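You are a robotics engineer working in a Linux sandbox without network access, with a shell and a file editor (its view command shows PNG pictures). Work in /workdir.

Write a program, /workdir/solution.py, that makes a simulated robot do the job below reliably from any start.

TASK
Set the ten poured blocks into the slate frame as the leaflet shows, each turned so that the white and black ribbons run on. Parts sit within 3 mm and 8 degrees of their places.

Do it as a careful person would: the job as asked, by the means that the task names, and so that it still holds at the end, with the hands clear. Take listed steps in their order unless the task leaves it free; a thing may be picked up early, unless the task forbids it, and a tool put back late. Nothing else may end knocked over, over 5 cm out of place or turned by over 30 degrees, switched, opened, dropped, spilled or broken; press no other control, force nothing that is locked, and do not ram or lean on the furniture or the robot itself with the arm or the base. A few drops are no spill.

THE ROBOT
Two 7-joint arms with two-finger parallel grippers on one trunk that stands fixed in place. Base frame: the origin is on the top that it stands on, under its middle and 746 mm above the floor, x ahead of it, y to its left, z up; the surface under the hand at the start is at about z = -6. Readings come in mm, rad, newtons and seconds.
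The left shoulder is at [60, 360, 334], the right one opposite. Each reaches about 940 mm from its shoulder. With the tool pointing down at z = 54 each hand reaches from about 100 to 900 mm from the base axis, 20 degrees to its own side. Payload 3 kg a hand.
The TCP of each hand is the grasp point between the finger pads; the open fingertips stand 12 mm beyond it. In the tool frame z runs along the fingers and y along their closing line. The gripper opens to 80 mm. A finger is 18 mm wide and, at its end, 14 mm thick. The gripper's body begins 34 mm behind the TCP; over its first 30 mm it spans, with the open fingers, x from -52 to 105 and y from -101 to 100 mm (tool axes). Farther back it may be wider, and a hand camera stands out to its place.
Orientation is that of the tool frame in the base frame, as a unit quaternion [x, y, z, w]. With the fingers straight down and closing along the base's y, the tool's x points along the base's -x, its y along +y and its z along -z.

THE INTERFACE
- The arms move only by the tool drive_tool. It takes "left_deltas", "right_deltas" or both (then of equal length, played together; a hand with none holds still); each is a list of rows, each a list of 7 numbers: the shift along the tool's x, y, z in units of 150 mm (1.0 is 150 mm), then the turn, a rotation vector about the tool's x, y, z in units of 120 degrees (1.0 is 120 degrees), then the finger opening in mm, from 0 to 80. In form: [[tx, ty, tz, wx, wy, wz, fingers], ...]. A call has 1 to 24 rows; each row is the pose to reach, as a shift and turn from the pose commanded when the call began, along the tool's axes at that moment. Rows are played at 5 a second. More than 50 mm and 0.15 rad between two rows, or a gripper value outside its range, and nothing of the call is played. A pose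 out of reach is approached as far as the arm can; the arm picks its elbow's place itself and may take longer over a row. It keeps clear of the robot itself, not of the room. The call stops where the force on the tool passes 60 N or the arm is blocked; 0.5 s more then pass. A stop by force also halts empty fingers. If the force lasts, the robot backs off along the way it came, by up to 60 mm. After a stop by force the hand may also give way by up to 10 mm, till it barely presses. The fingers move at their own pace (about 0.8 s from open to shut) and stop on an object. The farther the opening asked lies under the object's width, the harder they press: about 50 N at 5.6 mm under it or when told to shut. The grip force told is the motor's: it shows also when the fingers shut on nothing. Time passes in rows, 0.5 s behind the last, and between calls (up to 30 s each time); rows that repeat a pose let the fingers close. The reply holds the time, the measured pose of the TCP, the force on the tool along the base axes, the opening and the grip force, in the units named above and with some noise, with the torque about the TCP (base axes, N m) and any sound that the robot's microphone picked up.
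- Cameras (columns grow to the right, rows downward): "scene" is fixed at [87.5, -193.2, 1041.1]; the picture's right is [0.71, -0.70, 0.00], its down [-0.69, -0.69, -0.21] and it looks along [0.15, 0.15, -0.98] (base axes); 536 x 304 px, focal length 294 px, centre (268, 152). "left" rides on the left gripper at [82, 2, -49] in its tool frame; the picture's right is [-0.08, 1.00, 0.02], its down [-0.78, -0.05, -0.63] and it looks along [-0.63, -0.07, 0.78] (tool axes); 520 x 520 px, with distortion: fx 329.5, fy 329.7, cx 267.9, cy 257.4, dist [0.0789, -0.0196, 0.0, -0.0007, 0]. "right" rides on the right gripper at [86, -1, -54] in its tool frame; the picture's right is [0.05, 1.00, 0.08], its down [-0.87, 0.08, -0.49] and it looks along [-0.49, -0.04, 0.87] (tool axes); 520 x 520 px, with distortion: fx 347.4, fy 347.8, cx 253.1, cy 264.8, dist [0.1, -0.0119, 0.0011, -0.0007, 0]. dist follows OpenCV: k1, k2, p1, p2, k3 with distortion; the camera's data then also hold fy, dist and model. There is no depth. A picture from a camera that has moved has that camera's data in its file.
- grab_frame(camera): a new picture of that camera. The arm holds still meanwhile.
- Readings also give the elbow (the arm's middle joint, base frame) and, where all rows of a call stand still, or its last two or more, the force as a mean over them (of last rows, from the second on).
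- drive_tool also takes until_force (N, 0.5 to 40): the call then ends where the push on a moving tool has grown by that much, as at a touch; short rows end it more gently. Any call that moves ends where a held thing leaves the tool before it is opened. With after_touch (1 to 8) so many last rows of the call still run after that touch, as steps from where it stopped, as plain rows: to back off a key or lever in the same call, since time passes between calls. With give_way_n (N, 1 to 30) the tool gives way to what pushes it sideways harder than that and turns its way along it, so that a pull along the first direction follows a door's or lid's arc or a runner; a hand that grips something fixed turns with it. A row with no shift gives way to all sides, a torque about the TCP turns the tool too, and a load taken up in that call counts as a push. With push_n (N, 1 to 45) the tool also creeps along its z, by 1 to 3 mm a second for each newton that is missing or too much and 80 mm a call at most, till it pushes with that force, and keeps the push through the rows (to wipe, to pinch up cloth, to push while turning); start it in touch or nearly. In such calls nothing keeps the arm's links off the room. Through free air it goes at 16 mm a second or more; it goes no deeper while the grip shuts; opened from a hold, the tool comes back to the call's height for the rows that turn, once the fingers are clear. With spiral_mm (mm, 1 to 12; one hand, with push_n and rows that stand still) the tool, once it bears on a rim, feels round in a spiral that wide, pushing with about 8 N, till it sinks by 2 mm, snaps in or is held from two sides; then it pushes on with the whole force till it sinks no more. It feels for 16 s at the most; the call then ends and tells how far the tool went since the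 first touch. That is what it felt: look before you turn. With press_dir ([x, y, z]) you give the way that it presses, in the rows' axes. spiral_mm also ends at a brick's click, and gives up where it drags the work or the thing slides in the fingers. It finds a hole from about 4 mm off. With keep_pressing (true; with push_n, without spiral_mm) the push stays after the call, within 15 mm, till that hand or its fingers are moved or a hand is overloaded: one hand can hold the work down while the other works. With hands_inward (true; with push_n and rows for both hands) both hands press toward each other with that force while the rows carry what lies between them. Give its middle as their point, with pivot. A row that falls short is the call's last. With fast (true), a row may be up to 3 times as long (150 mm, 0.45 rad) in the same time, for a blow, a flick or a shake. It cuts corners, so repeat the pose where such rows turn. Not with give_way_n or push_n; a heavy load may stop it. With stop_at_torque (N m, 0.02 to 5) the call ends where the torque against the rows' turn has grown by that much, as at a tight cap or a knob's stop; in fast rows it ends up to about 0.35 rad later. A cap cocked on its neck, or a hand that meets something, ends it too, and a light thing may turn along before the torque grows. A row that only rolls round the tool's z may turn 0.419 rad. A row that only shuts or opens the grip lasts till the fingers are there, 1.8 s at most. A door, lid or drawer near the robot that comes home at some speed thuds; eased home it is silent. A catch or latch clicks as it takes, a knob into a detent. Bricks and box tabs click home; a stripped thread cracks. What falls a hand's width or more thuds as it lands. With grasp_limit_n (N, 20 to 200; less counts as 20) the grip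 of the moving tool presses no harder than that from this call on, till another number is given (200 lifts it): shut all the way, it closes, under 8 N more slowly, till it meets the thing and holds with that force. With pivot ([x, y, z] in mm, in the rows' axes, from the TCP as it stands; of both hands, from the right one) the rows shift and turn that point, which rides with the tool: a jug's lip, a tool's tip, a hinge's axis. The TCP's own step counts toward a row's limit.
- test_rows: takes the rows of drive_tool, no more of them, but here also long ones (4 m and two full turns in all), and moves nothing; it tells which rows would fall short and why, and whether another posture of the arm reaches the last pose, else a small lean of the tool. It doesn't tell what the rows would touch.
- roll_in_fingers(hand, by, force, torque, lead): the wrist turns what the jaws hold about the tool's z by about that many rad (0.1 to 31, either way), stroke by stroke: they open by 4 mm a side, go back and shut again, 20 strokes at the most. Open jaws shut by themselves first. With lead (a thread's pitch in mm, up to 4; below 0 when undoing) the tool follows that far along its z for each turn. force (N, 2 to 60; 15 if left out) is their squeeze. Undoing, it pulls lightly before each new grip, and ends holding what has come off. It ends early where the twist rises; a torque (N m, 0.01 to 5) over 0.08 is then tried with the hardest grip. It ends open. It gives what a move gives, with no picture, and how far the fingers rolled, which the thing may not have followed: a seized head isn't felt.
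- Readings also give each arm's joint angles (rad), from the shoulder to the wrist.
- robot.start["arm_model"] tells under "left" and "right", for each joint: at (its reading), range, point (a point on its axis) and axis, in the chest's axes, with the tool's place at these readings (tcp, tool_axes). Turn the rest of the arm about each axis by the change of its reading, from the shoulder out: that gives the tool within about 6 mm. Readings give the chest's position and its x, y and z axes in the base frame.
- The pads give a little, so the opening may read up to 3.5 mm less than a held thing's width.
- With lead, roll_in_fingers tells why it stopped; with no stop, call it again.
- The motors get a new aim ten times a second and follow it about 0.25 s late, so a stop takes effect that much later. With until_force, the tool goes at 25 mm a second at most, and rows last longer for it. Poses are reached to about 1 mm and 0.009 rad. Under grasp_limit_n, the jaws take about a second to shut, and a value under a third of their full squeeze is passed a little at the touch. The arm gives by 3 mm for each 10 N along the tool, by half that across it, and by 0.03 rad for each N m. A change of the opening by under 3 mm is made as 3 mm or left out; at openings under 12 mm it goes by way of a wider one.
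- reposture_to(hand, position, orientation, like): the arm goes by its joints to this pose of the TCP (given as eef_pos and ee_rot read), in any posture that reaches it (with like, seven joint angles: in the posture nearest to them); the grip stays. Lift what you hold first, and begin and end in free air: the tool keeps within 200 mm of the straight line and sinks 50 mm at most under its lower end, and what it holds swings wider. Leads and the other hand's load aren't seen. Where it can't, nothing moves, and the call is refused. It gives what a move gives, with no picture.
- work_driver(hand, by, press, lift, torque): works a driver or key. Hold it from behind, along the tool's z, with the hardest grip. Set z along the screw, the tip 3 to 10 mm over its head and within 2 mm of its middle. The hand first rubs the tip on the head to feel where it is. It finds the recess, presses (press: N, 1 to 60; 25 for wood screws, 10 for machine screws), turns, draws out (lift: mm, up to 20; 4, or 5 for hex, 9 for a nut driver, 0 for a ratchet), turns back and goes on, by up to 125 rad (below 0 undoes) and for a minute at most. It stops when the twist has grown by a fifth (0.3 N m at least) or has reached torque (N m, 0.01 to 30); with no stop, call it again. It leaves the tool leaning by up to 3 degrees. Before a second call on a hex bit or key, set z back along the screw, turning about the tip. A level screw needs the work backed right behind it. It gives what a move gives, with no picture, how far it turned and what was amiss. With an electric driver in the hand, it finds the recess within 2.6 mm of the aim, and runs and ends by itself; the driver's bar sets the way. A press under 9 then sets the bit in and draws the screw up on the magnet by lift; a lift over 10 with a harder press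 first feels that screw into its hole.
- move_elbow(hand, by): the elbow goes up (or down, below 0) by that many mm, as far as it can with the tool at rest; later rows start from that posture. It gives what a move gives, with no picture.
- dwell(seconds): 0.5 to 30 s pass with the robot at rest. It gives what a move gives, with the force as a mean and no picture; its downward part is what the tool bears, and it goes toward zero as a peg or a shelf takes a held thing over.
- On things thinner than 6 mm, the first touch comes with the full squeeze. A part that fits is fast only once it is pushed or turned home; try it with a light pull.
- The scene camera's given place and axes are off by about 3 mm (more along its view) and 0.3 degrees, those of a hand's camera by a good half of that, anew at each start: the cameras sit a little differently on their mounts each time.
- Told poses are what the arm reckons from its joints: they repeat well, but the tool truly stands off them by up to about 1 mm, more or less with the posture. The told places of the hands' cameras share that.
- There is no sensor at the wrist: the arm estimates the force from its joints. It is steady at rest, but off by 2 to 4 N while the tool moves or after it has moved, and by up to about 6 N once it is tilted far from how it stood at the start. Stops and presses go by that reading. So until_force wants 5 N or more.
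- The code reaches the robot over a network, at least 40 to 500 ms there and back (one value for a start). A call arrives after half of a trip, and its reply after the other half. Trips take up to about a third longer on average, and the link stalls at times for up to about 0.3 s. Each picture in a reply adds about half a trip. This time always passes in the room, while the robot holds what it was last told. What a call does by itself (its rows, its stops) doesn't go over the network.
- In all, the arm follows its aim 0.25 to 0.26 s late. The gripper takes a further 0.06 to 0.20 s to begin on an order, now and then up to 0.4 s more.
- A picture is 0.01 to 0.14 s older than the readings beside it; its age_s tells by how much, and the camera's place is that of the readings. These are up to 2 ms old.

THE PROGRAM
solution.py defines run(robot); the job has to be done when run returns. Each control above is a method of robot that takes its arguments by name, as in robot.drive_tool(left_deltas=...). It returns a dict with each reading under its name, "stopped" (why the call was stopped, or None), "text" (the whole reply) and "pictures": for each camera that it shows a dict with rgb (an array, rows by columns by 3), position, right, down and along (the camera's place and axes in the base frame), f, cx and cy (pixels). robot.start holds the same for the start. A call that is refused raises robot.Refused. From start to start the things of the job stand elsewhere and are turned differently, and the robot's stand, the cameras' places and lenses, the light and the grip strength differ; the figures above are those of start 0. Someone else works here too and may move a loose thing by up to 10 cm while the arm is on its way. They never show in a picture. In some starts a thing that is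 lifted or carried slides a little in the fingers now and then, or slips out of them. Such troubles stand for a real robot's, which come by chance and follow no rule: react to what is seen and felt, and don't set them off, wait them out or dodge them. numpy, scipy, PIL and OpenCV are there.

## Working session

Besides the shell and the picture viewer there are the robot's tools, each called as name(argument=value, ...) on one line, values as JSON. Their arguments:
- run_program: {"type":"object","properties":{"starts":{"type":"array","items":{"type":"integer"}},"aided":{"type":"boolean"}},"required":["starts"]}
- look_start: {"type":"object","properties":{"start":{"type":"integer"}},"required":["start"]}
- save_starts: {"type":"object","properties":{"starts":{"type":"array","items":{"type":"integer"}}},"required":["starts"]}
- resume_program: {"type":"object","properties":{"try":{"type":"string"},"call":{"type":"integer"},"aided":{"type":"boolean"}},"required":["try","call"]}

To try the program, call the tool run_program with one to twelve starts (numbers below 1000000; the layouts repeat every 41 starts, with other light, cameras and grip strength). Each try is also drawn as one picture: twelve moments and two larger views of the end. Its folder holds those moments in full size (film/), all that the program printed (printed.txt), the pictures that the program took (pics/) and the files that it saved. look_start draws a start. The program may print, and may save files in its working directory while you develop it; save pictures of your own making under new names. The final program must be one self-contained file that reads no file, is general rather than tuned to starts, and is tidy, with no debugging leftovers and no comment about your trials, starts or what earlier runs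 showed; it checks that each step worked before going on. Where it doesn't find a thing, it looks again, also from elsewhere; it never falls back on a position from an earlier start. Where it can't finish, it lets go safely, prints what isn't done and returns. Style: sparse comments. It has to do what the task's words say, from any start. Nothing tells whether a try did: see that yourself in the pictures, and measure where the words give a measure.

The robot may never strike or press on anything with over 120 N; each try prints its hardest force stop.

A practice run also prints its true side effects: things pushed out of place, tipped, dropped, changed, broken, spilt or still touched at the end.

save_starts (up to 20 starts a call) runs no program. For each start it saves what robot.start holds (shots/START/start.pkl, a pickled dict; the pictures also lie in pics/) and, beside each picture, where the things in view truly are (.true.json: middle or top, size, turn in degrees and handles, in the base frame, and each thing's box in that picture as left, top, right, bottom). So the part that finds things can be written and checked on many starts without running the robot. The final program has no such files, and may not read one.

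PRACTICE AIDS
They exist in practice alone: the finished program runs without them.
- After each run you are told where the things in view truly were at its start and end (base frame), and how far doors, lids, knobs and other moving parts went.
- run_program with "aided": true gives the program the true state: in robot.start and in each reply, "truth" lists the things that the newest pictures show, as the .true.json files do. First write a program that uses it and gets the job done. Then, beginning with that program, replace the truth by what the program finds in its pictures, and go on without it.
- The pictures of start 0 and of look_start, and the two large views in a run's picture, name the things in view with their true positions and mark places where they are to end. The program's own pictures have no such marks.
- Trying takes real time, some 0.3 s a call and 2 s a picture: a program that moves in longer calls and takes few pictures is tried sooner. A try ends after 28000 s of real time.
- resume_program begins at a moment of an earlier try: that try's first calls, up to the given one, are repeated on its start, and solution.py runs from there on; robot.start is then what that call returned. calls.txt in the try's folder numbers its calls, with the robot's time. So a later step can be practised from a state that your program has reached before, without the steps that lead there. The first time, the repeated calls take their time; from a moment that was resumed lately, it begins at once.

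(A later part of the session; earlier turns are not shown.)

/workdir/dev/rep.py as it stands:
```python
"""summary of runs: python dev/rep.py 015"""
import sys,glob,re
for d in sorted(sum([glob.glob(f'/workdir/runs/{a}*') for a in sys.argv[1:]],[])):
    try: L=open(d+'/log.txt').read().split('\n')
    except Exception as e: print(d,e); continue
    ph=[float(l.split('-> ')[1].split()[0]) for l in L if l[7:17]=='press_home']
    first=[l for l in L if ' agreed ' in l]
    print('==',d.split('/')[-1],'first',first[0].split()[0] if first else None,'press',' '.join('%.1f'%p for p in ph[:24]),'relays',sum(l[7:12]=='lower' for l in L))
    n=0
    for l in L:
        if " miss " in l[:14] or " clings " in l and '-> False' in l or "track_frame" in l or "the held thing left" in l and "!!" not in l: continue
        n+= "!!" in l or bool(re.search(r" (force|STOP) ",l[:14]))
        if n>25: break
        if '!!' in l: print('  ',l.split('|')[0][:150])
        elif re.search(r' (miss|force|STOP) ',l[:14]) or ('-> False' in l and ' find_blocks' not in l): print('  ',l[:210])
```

```bash
cd /workdir; python dev/rep.py 037 | cut -c1-150 | uniq
```

```text
== 037_start143 first 47.7 press 0.9 2.6 2.8 0.7 1.2 0.7 0.6 0.8 1.2 1.1 relays 0
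== 037_start145 first 52.2 press 0.8 0.5 3.0 2.1 2.4 0.5 1.5 0.6 1.3 1.5 relays 0
== 037_start146 first 63.9 press 1.5 2.8 2.4 1.8 1.3 0.8 0.5 0.3 0.5 0.7 relays 0
    457.3 force left press_home g None [470.3  32.2  34.6  -2.9  -0. ] [-2.3, 3.0, 14.5] [-0.06  0.65  0.65  2.22 -0.83  0.52 -1.66]
== 037_start148 first 50.2 press 2.5 0.9 2.3 0.8 2.0 0.6 1.1 1.0 0.9 0.1 relays 0
    205.3 locate_block [v28 9] -> False S[0.16 0.16] [532.26  -3.24  -5.54   2.69   0.     0.  ]err[ 6.26 55.76 -1.59 -0.07] tilt0
    205.3 pick [9 T(37 right [2, 0, 0, False] 64 False)] -> False  
== 037_start149 first 56.5 press 1.8 1.1 1.9 1.7 1.0 1.3 0.8 0.5 0.8 1.0 relays 1
    152.4 !! pick the right hand fell short: out of reach 
== 037_start150 first 62.2 press 2.1 0.6 2.0 2.5 2.0 1.7 0.9 -0.0 -0.0 1.0 relays 0
== 037_start151 first 48.7 press 2.0 0.9 1.7 2.4 0.8 0.8 1.7 0.8 1.2 0.4 relays 0
== 037_start152 first 50.1 press 2.5 1.9 0.8 2.0 0.7 0.8 1.5 0.6 0.9 1.3 relays 0
    159.1 locate_block [v21 3] -> False S[0.12 0.13] [102.29 -73.12  -4.2    1.69   0.     0.  ]err[-52.71  23.88  -1.79  -1.15] tilt0
    159.1 pick [3 T(70 left [0, -0.3, 0, False] 62 False)] -> False  
```

```bash
cd /workdir && cat dev/build.sh && dev/build.sh final && python dev/lint.py && wc solution.py
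```

```text
#!/bin/bash
cd /workdir; cat src/a_head.py src/b_motion.py src/c1_core.py src/c2_eyes.py src/d_job.py > solution.py
[ "$1" = final ] || cat dev/spy.py >> solution.py
[[ "$1" = sab* ]] && { echo "SALT = ${2:-0}"; cat dev/$1.py; } >> solution.py
python -c "import ast;ast.parse(open('/workdir/solution.py').read())" && (python -m pyflakes solution.py 2>/dev/null; wc -l solution.py)
1936 solution.py
unused globals ['run']
unused methods []
unused attrs set()
unused local hover {'self'}
long []
  1936  11859 101729 solution.py
```

```bash
cd /workdir && sed -n 1,520p solution.py
```

```text
"""Sets the ten poured blocks into the slate frame as the leaflet shows.

Lengths are in mm and angles in rad, in the base frame. A tool pose is [x, y, z, yaw, lean];
a positive lean raises the camera's side of the hand. A block's place is
[x, y, z, yaw, cant, roll], with z at its lowest point; cant and roll are 0 when it lies face up.
"""
from collections import Counter
from contextlib import suppress
from copy import copy
from functools import partial
from itertools import chain, islice, product

import cv2
import numpy as np
from scipy.optimize import least_squares
from scipy.spatial.transform import Rotation

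HANDS = ("left", "right")

# Proportions of the set, in block widths. The frame's x runs along it, its y away from the brass plate.
LOW, TALL = 0.391, 0.719
RIM, FLOOR = 0.406, 0.234
SLAB = np.array([3.109, 1.5])
POCKET, PITCH = 0.523, 1.172
POCKETS = np.array([[PITCH * (column - 2), y] for column in range(5) for y in (0.734, -0.438)])
BRASS, BRASS_AT, BRASS_TOP = np.array([0.76, 0.129]), np.array([0, -1.241]), 0.431

# A block has the number of its pocket. The leaflet's steps: the low blocks chequerwise, then the tall ones.
STEPS = ((8, 7, 4, 3, 0), (9, 6, 5, 2, 1))
HEIGHTS = np.array([LOW if k in STEPS[0] else TALL for k in range(10)])
COLOURS = ("purple", "blue", "green", "yellow", "red")
NAMES = [f"{'low' if k in STEPS[0] else 'tall'} {COLOURS[k // 2]} block" for k in range(10)]

# Proportions of the leaflet, in its widths.
LEAFLET_DEPTH, LEAFLET_SLOPE, LEAFLET_HEIGHT = 0.468, np.pi / 3, 0.632
PANEL_AT, PANEL_UNIT = np.array([0.24, 0.1675]), 0.0706  # its view from above, and a block's width there

TIP = 12.0  # from the TCP to the fingertips


def other(hand):
    return HANDS[hand == "left"]


def wrap(angle):
    return (angle + np.pi) % (2 * np.pi) - np.pi


def turn(yaw):
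    c, s = np.cos(yaw), np.sin(yaw)
    return np.array([[c, -s, 0], [s, c, 0], [0, 0, 1]])


def tool_axes(pose):
    """The tool's axes as columns, for one pose or an array of them."""
    cy, sy, cl, sl = np.cos(pose[..., 3]), np.sin(pose[..., 3]), np.cos(pose[..., 4]), np.sin(pose[..., 4])
    entries = [-cy * cl, -sy, -cy * sl, -sy * cl, cy, -sy * sl, sl, 0 * sl, -cl]
    return np.stack(entries, -1).reshape(*pose.shape[:-1], 3, 3)


def pose_of(position, axes):
    return np.r_[position, np.arctan2(-axes[0, 1], axes[1, 1]), np.arctan2(axes[2, 0], -axes[2, 2])]


def block_axes(place):
    return Rotation.from_euler("ZXY", place[3:]).as_matrix() if is_tumbled(place) else turn(place[3])


def is_tumbled(place):
    return bool(place[4] or place[5])


def readings(axes):
    """The yaws, cants and rolls that describe a tumbled block as rolled about a fairly level side; most level first."""
    found = []
    for quarters in range(4):
        x, y, z = (axes @ turn(quarters * np.pi / 2)).T
        roll = wrap(np.arctan2(-x[2], z[2]) - np.pi / 2) + np.pi / 2
        if -0.12 < roll < np.pi + 0.12:
            found.append([np.arctan2(-y[0], y[1]), np.arcsin(np.clip(y[2], -1, 1)), roll])
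    found.sort(key=lambda angles: abs(angles[1]))
    return found[:1] + [angles for angles in found[1:] if abs(angles[1]) < 0.4]


def apart(place, other_place):
    return np.linalg.norm(place[:2] - other_place[:2])


def is_near(place, other_place, distance, angle=None):
    return apart(place, other_place) < distance and (angle is None or abs(wrap(place[3] - other_place[3])) < angle)


def raised(pose, by):
    return np.r_[pose[:2], pose[2] + by, pose[3:]]


def outside(excess):
    """Signed distance to a solid, from how far a point lies beyond each of its bounds."""
    return np.linalg.norm(np.maximum(excess, 0), axis=-1) + np.minimum(excess.max(-1), 0)


def box_distance(points, centre, half, yaw=0.0):
    return outside(np.abs((points - centre) @ turn(yaw)) - half)


class Scene:
    """What is known of the things on the table."""

    def __init__(self):
        self.table = -5.0     # the table's height, a guess until the frame is measured
        self.unit = 46.0      # a block's width, likewise
        self.frame = None     # x, y, yaw
        self.leaflet = None   # x, y of the middle of its front foot, yaw, width
        self.blocks = {}      # number: place
        self.lost = {}        # number: last known place
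        self.seated = set()

    def move_frame(self, frame):
        self.frame = frame
        self.blocks.update({k: self.seat(k) for k in self.seated})

    def seat(self, k):
        x, y, yaw = self.frame
        offset = turn(yaw) @ [*POCKETS[k], FLOOR] * self.unit
        return np.r_[offset + [x, y, self.table], yaw, 0, 0]

    def is_in_seat(self, k, place):
        seat = self.seat(k)
        return is_near(place, seat, 3, 0.1) and abs(place[2] - seat[2]) < 3 and not is_tumbled(place)

    def missing(self):
        return [k for k in range(10) if k not in self.blocks]

    def forget(self, k):
        self.seated.discard(k)
        if k in self.blocks:
            self.lost[k] = self.blocks.pop(k)

    def half_size(self, k):
        return np.array([1, 1, HEIGHTS[k]]) * self.unit / 2

    def block_box(self, k, place=None):
        place, half = self.blocks[k] if place is None else place, self.half_size(k)
        if is_tumbled(place):
            half = np.abs(turn(-place[3]) @ block_axes(place)) @ half
        return place[:3] + [0, 0, half[2]], half, place[3]

    def place_of(self, k, centre, axes):
        angles = [np.arctan2(-axes[0, 1], axes[1, 1]), 0, 0]
        if axes[2, 2] < np.cos(0.12):
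            angles = min(readings(axes), key=lambda reading: abs(wrap(reading[0] - angles[0])))
        place = np.r_[centre, angles]
        return raised(place, -self.block_box(k, place)[1][2])

    def lies_plainly(self, k):
        return self.blocks[k][2] < self.table + 5 and not is_tumbled(self.blocks[k])

    def frame_box(self):
        half = np.append(SLAB, RIM / 2) * self.unit
        return np.append(self.frame[:2], self.table + half[2]), half, self.frame[2]

    def boxes(self, without=None):
        boxes = [self.block_box(k) for k in self.blocks if k != without]
        return boxes + ([self.frame_box()] if self.frame is not None else [])

    def leaflet_distance(self, points):
        """Distance to the leaflet and to the wall, which may stand right behind it."""
        x, y, yaw, width = self.leaflet
        side, back, up = np.moveaxis((points - [x, y, self.table]) @ turn(yaw), -1, 0)
        face = np.maximum(up * np.cos(LEAFLET_SLOPE) - back * np.sin(LEAFLET_SLOPE), up - LEAFLET_HEIGHT * width)
        wedge = outside(np.stack([np.abs(side) - width / 2, np.maximum(face, -back)], -1))
        return np.minimum(wedge, LEAFLET_DEPTH * width - back)


# ---------------------------------------------------------------- arms and paths

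# Balls (x, y, z, radius) that cover the hand and wrist in the tool's axes, and the robot's fixed parts.
HAND_BALLS = np.array([[0, y, z, 24] for y in range(-80, 81, 32) for z in (-57, -91)]
                      + [[-38, 0, -62, 19], [-38, 0, -72, 19], [88, 0, -66, 21], [55, 0, -84, 12],
                         [-22, 62, -135, 27], [0, 0, -140, 46], [0, 0, -192, 48], [0, 0, -243, 48]], float)
COLUMN_BALLS = np.array([[60, y, z, 62] for y in (-360, 360) for z in range(150, 271, 40)], float)
MAST_BALLS = np.array([[0, 0, 10, 50], [0, 0, 45, 42]]
                      + [[18 - 0.21 * z, 0, z, 16] for z in (*range(120, 420, 25), *range(420, 1000, 45))], float)
MAST_PLATE = np.array([-17.0, 0, 95]), np.array([93.0, 26, 11])
FOOT_RADIUS, FOOT_HEIGHT = 105.0, 150.0

ROOM_GAP = 10.0
TIP_GAP = 3.0  # the fingertips never touch the frame
ROW_SHIFT, ROW_TURN = 45.0, 0.135


def finger_balls(opening):
    outline = [(x, out, 9, 3) for x in (-6, 0, 6) for out in (3, 11)]
    outline += [(x, out, z, 4) for x in (-5, 5) for out, z in ((11, -2), (14, -12), (19, -24))]
    return np.array([[x, side * (opening / 2 + out), z, r] for x, out, z, r in outline for side in (-1, 1)])


def tip_depth(lean):
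    """How far the fingertips' lowest corner lies under the TCP."""
    return TIP * np.cos(lean) + 9 * abs(np.sin(lean))


def place_balls(balls, poses):
    return poses[..., None, :3] + balls[:, :3] @ np.swapaxes(tool_axes(poses), -1, -2)


def ball_gap(centres, radii, balls):
    """Smallest gap between each set of moving balls and the fixed ones."""
    flat, fixed = centres.reshape(-1, 3).astype(np.float32), balls.astype(np.float32)
    squares = (flat ** 2).sum(1)[:, None] - 2 * flat @ fixed[:, :3].T + (fixed[:, :3] ** 2).sum(1)
    gaps = (np.sqrt(np.maximum(squares, 0)) - fixed[:, 3]).min(1)
    return (gaps.reshape(centres.shape[:-1]) - radii).min(-1)


def row_count(start, end):
    shift, spin = (np.linalg.norm(part, axis=-1) for part in np.split(end - start, [3], -1))
    return np.maximum(shift / ROW_SHIFT, spin / ROW_TURN)


def cheapest(plans):
    return sorted(plans, key=lambda plan: plan.cost)


class Arm:
    """Kinematics of one arm, for many postures at once."""

    LINK_RADII = np.array([60, 60, 62, 62, 60, 60, 60, 58, 55, 52, 52], float)

    def __init__(self, name, start):
        model, chest = start["arm_model"][name], np.array(start["chest position"])
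        self.at = np.array(model["at"])
        self.limits = np.array(model["range"]).T
        self.axis = np.array(model["axis"])
        self.point = np.array(model["point"]) + chest
        self.tcp = np.array(model["tcp"]) + chest
        self.tool = np.array(model["tool_axes"]).T
        self.cross = np.array([np.cross(np.eye(3), axis) for axis in self.axis])
        self.base = self.point[0, :2]

    def bearing(self, point):
        x, y = point[:2] - self.base
        return np.arctan2(y, x)

    def forward(self, joints):
        rotation, shift = np.eye(3)[None], np.zeros((len(joints), 3))
        points, axes = np.empty((2, len(joints), 7, 3))
        for i, angle in enumerate((joints - self.at).T[:, :, None, None]):
            points[:, i], axes[:, i] = rotation @ self.point[i] + shift, rotation @ self.axis[i]
            cross = self.cross[i]
            rotation = rotation @ (np.eye(3) + np.sin(angle) * cross + (1 - np.cos(angle)) * (cross @ cross))
            shift = points[:, i] - rotation @ self.point[i]
        return rotation @ self.tcp + shift, rotation @ self.tool, points, axes

    def follow(self, joints, paths):
        """Joint angles along tool paths by least joint motion, as the robot moves, and each path's worst miss."""
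        history, miss = [], np.zeros(len(paths))
        for poses in np.swapaxes(paths, 0, 1):
            wanted = tool_axes(poses)
            for _ in range(2):
                tcp, tool, points, axes = self.forward(joints)
                error = np.hstack([poses[:, :3] - tcp, 100 * np.cross(tool, wanted, axis=1).sum(2)])
                jacobian = np.concatenate([np.cross(axes, tcp[:, None] - points), 200 * axes], 2)
                step = self.least_step(jacobian, error)
                bounded = np.clip(joints + step, *self.limits) - joints
                stuck = np.abs(bounded - step) > 1e-9
                if stuck.any():
                    bounded *= stuck
                    rest = error - np.einsum("nj,nji->ni", bounded, jacobian)
                    step = bounded + self.least_step(jacobian * ~stuck[..., None], rest)
                joints = np.clip(joints + step, *self.limits)
            miss = np.maximum(miss, np.linalg.norm(error, axis=1))
            history.append(joints)
        return np.stack(history, 1), miss

    @staticmethod
    def least_step(jacobian, error):
        square = np.swapaxes(jacobian, 1, 2) @ jacobian + 4 * np.eye(6)
        return np.clip((jacobian @ np.linalg.solve(square, error[..., None]))[..., 0], -0.5, 0.5)

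    def balls(self, joints, carried):
        """Centres of the balls on the links, followed by those of the balls that the tool carries."""
        tcp, tool, points, axes = self.forward(joints)
        shoulder, upper, elbow, wrist = points[:, 1], points[:, 2] - points[:, 1], points[:, 3], points[:, 5]
        back = axes[:, 4] * np.sign(np.sum(axes[:, 4] * (elbow - wrist), 1))[:, None]
        links = [shoulder + 68 * axes[:, 1], shoulder - 68 * axes[:, 1], shoulder + 0.4 * upper, shoulder + 0.8 * upper,
                 elbow + 55 * axes[:, 3], elbow - 55 * axes[:, 3], wrist + 270 * back,
                 wrist + 180 * back + 30 * axes[:, 5], wrist + 90 * back + 60 * axes[:, 5],
                 wrist + 75 * axes[:, 5], wrist]
        centres = np.hstack([np.stack(links, 1), tcp[:, None] + carried[:, :3] @ np.swapaxes(tool, 1, 2)])
        return centres, np.append(self.LINK_RADII, carried[:, 3])


class Route:
    def __init__(self, cost, waypoints, joints):
        self.cost, self.waypoints, self.joints = cost, waypoints, joints


class Planner:
    """Finds tool paths that the arm can follow clear of the room and of the robot itself."""

    STEPS_PER_LEG = 12

    def __init__(self, scene, arms):
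        self.scene, self.arms = scene, arms
        self.random = np.random.default_rng(0)

    def fixed_gap(self, centres, radii):
        off_axis = np.min([np.linalg.norm(centres[..., :2] - arm.base, axis=-1) for arm in self.arms.values()], 0)
        foot = outside(np.stack([off_axis - FOOT_RADIUS, centres[..., 2] - FOOT_HEIGHT], -1))
        solid = (np.minimum(foot, box_distance(centres, *MAST_PLATE)) - radii).min(-1)
        return np.minimum(ball_gap(centres, radii, np.vstack([MAST_BALLS, COLUMN_BALLS])), solid)

    def room_gap(self, centres, radii):
        if self.scene.leaflet is None:
            return np.full(centres.shape[:-2], 1e3)
        return (self.scene.leaflet_distance(centres) - radii).min(-1)

    def hand_gap(self, pose, opening, without):
        """Gap that hand and fingers keep to everything but one block."""
        balls = np.vstack([HAND_BALLS, finger_balls(opening)])
        centres, radii = place_balls(balls, pose), balls[:, 3]
        gaps = [(box_distance(centres, *box) - radii).min() for box in self.scene.boxes(without)]
        return min(*gaps, gaps[-1] - TIP_GAP / 2, (centres[:, 2] - radii).min() - self.scene.table,
                   self.room_gap(centres, radii) - ROOM_GAP + 2, self.fixed_gap(centres, radii) + 1)

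    def way_out(self, place, margin):
        """The level shift that brings a block out from under an arm's foot, which overhangs the table."""
        base = min((arm.base for arm in self.arms.values()), key=lambda base: np.linalg.norm(place[:2] - base))
        away = place[:2] - base
        distance = outside(np.abs(away @ turn(place[3])[:2, :2]) - self.scene.unit / 2)
        return np.r_[away / np.linalg.norm(away) * max(0, FOOT_RADIUS + margin - distance), 0, 0, 0]

    def gaps(self, hand, joints, other_joints, loaded):
        arm = self.arms[hand]
        between = [[0, 0, 18, 0.75 * self.scene.unit]] if loaded else [[0, y, 0, 16] for y in (-36, 36)]
        centres, radii = arm.balls(joints, np.vstack([HAND_BALLS, between]))
        links = len(arm.LINK_RADII)
        height = (centres[:, :links, 2] - radii[:links]).min(1) - self.scene.table
        room = np.minimum(self.room_gap(centres[:, 2:], radii[2:]), height - 60)
        other_centres, other_radii = self.arms[other(hand)].balls(other_joints[None], HAND_BALLS)
        own = np.linalg.norm(centres[:, :4, None] - centres[:, None, links - 2:], axis=-1)
        robot = np.min([self.fixed_gap(centres[:, 3:], radii[3:]),
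                        ball_gap(centres[:, 3:], radii[3:], np.column_stack([other_centres[0], other_radii])),
                        (own - radii[:4, None] - radii[links - 2:]).min((1, 2))], 0)
        return room - ROOM_GAP, robot

    def is_roomy(self, hand, joints):
        centres, radii = self.arms[hand].balls(joints[None], HAND_BALLS)
        return self.room_gap(centres[:, 2:], radii[2:])[0] > 40

    def swing_is_clear(self, hand, start, goal, other_joints):
        way = np.linspace(start, goal, 40)
        room, robot = self.gaps(hand, way, other_joints, False)
        centres, radii = self.arms[hand].balls(way, np.vstack([HAND_BALLS, finger_balls(80)]))
        lowest = (centres[..., 2] - radii).min(1)
        return all(gap.min() > min(wanted, gap[0] - 1) for gap, wanted in ((room, 25), (robot, 15), (lowest, 90)))

    def detours(self, hand, start, goal, count):
        """Pairs of poses to pass between start and goal: the straight way first, then ever wider ones."""
        base = self.arms[hand].base
        middle = (start + goal) / 2
        outward = (middle[:2] - base) / np.linalg.norm(middle[:2] - base)
        hub = np.array([*(base + 430 * outward), middle[2]])
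        pairs = [(start + (goal - start) / 3, goal - (goal - start) / 3),
                 (np.r_[hub, start[3:]], np.r_[hub, goal[3:]]),
                 (np.r_[start[:2], max(start[2], 190), start[3:]], np.r_[goal[:2], max(goal[2], 190), goal[3:]])]
        while len(pairs) < count:
            shares = np.sort(self.random.uniform(0, 1, (2, 2)), 0)[:, [0, 0, 0, 1, 1]]
            pair = start + (goal - start) * shares
            pair[:, :2] += self.random.normal(0, 1, (2, 2)) * self.random.choice([30, 70, 130])
            pair[:, 2] += self.random.choice([0, 0, 80, 200])
            pairs.append(pair)
        return pairs[:count]

    def routes(self, hand, trips, other_joints, loaded=False, detours=3):
        """For each trip (joints, start, goal, last), the routes by way of goal to last, best first."""
        owners, waypoints = [], []
        for i, (_, start, goal, last) in enumerate(trips):
            short = wrap(goal[3] - start[3])
            for spin in (short, short - np.copysign(2 * np.pi, short)):
                end = np.r_[goal[:3], start[3] + spin, goal[4]]
                for pair in self.detours(hand, start, end, detours) if abs(spin) < 5.6 else []:
                    if abs(pair[0][3] - start[3]) < 3:  # the first turn is always made the short way round
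                        owners.append(i)
                        waypoints.append([start, *pair, end, end + last - goal])
        found = [[] for _ in trips]
        for first in range(0, len(owners), 150):
            batch = slice(first, first + 150)
            joints = np.array([trips[i][0] for i in owners[batch]])
            rated = self.rate(hand, joints, np.array(waypoints[batch]), other_joints, loaded)
            for i, route in zip(owners[batch], rated):
                if route:
                    found[i].append(route)
        return [cheapest(routes) for routes in found]

    def rate(self, hand, joints, waypoints, other_joints, loaded):
        arm, steps = self.arms[hand], self.STEPS_PER_LEG
        shares = np.arange(1, steps + 1)[:, None] / steps
        paths = waypoints[:, :-1, None] + np.diff(waypoints, axis=1)[:, :, None] * shares
        history, miss = arm.follow(joints, paths.reshape(len(joints), -1, 5))
        history = np.concatenate([joints[:, None], history], 1)
        for n, way in enumerate(waypoints):
            folded = history[n, 3 * steps:, 3].max() > arm.limits[1, 3] - 0.07
            if miss[n] > 8 or folded or np.abs(np.diff(history[n], axis=0)).max() > 0.55:
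                yield None
                continue
            room, robot = self.gaps(hand, history[n], other_joints, loaded)
            if room.min() < min(0, room[0] - 1) or robot.min() < min(0, robot[0] - 1):
                yield None
                continue
            slack = np.minimum(history[n] - arm.limits[0], arm.limits[1] - history[n]).min(1)
            elbow, wrist = history[n, :, 3], history[n, :, 5]
            comforts = (room, 25, 0.5), (robot, 20, 0.6), (slack, 0.15, 120), (elbow, 0.9, 60), (wrist, 0.45, 80)
            strain = sum(weight * np.maximum(wanted - value, 0) for value, wanted, weight in comforts)
            cost = row_count(way[:-1], way[1:]).sum() + strain[steps // 2:].max() + strain[-1] + strain.mean()
            yield Route(cost, way[1:], history[n, 3 * steps])


class Grip:
    """A way to take a block: from which side, with what lean, how far off its middle and how deep."""

    def __init__(self, side, lean, shift, deep):
        self.side, self.lean, self.shift, self.deep = side, lean, shift, deep

    def pose(self, scene, k, place):
        height = HEIGHTS[k] * scene.unit
        depth = min(height - 5, 17) if self.deep else (0.175 if HEIGHTS[k] == LOW else 0.25) * scene.unit
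        yaw = place[3] + self.side * np.pi / 2
        ahead = turn(yaw)[:2, 0] * (self.shift + 6 * np.sin(self.lean))
        return np.r_[place[:2] + ahead, place[2] + height - depth + tip_depth(self.lean), yaw, self.lean]

    def hover(self, scene, k, place, slanted):
        """The pose above the grip in which the block clears all others."""
        pose = self.pose(scene, k, place)
        rise = scene.table + (FLOOR + TALL) * scene.unit + 12 - place[2]
        pose[:2] += slanted * rise * np.tan(pose[4]) * turn(pose[3])[:2, 0]
        return raised(pose, max(rise, 30))


class Tipping(Grip):
    """A way to take a tumbled block at a point in its own axes, so that it rolls as the hand leans."""

    def __init__(self, side, lean, point, roll):
        super().__init__(side, lean, np.linalg.norm(point), True)
        self.point, self.roll = point, roll

    def pose(self, scene, k, place):
        lean = self.lean + (1 - self.side) * (place[5] - self.roll)
        point = scene.block_box(k, place)[0] + block_axes(place) @ self.point
        pose = np.r_[point, place[3] + self.side * np.pi / 2, lean]
        pose[:3] -= 6 * tool_axes(pose)[:, 2]
        return pose

    def hover(self, scene, k, place, slanted):
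        return raised(super().hover(scene, k, place, slanted), 15)


# ---------------------------------------------------------------- pictures and edges

# A finger as a chain of convex parts in the tool's axes, with y counted outward from its pad.
FINGER_LEVELS = [list(product((-wide, wide), (inner, outer), [z])) for z, wide, inner, outer
                 in ((13, 11, -2, 16), (-11, 12, -2, 22), (-26, 14, 10, 36), (-40, 16, 10, 44))]
FINGER_PARTS = np.array([lower + upper for lower, upper in zip(FINGER_LEVELS, FINGER_LEVELS[1:])], float)


def corners(half):
    return np.array([[-1, -1], [1, -1], [1, 1], [-1, 1]]) * half


def ring(centre, half, z):
    """The four sides of a level rectangle."""
    points = np.column_stack([centre + corners(half), np.full(4, z)])
    return np.stack([points, np.roll(points, -1, 0)], 1)


def pieces(edges, length):
    """Cuts edges into pieces of about that length, leaving out their very ends."""
    cut = []
    for start, end in edges:
        size = np.linalg.norm(end - start)
        marks = np.linspace(0.03, size - 0.03, max(1, round(size / length)) + 1)
        points = start + marks[:, None] * (end - start) / size
        cut.extend(zip(points[:-1], points[1:]))
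    return np.array(cut)


def halves(edges):
    middles = edges.mean(1)
    return np.concatenate([np.stack([edges[:, 0], middles], 1), np.stack([middles, edges[:, 1]], 1)])


def behind_box(points, eye, centre, half, axes):
    """Which points a box hides from the eye."""
    start = (eye - centre) @ axes
    bounds = (np.stack([-half, half]) - start) / ((points - eye) @ axes + 1e-9)[..., None, :]
    enter, leave = bounds.min(-2).max(-1), bounds.max(-2).min(-1)
    return (enter < leave) & (enter < 1) & (leave > 0)


def remap(image, pixels, border=cv2.BORDER_REPLICATE):
    count = pixels.size // 2
    table = np.resize(pixels.astype(np.float32), (count // 500 + 1, 500, 2))
    values = cv2.remap(image, table, None, cv2.INTER_LINEAR, borderMode=border)
    return values.reshape(-1, *image.shape[2:])[:count].reshape(pixels.shape[:-1] + image.shape[2:])


class View:
    """A picture of a hand's camera. Its mount holds the shift and turn that correct the camera's told place."""

    def __init__(self, picture, hand, state, mount):
        self.hand, self.mount = hand, mount
        self.rgb = picture["rgb"].astype(np.float32)
        self.soft = cv2.GaussianBlur(self.rgb, None, 1.3)
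        self.log = cv2.GaussianBlur(np.log(self.rgb + 15), None, 0.7)
        self.eye = np.array(picture["position"], float)
        self.axes = np.array([picture[name] for name in ("right", "down", "along")], float)
        self.focal = np.array([picture["f"], picture.get("fy", picture["f"])])
        self.middle = np.array([picture["cx"], picture["cy"]])
        self.distortion = picture.get("dist", np.zeros(5))
        self.tcp = np.array(state[hand + "_eef_pos"])
```

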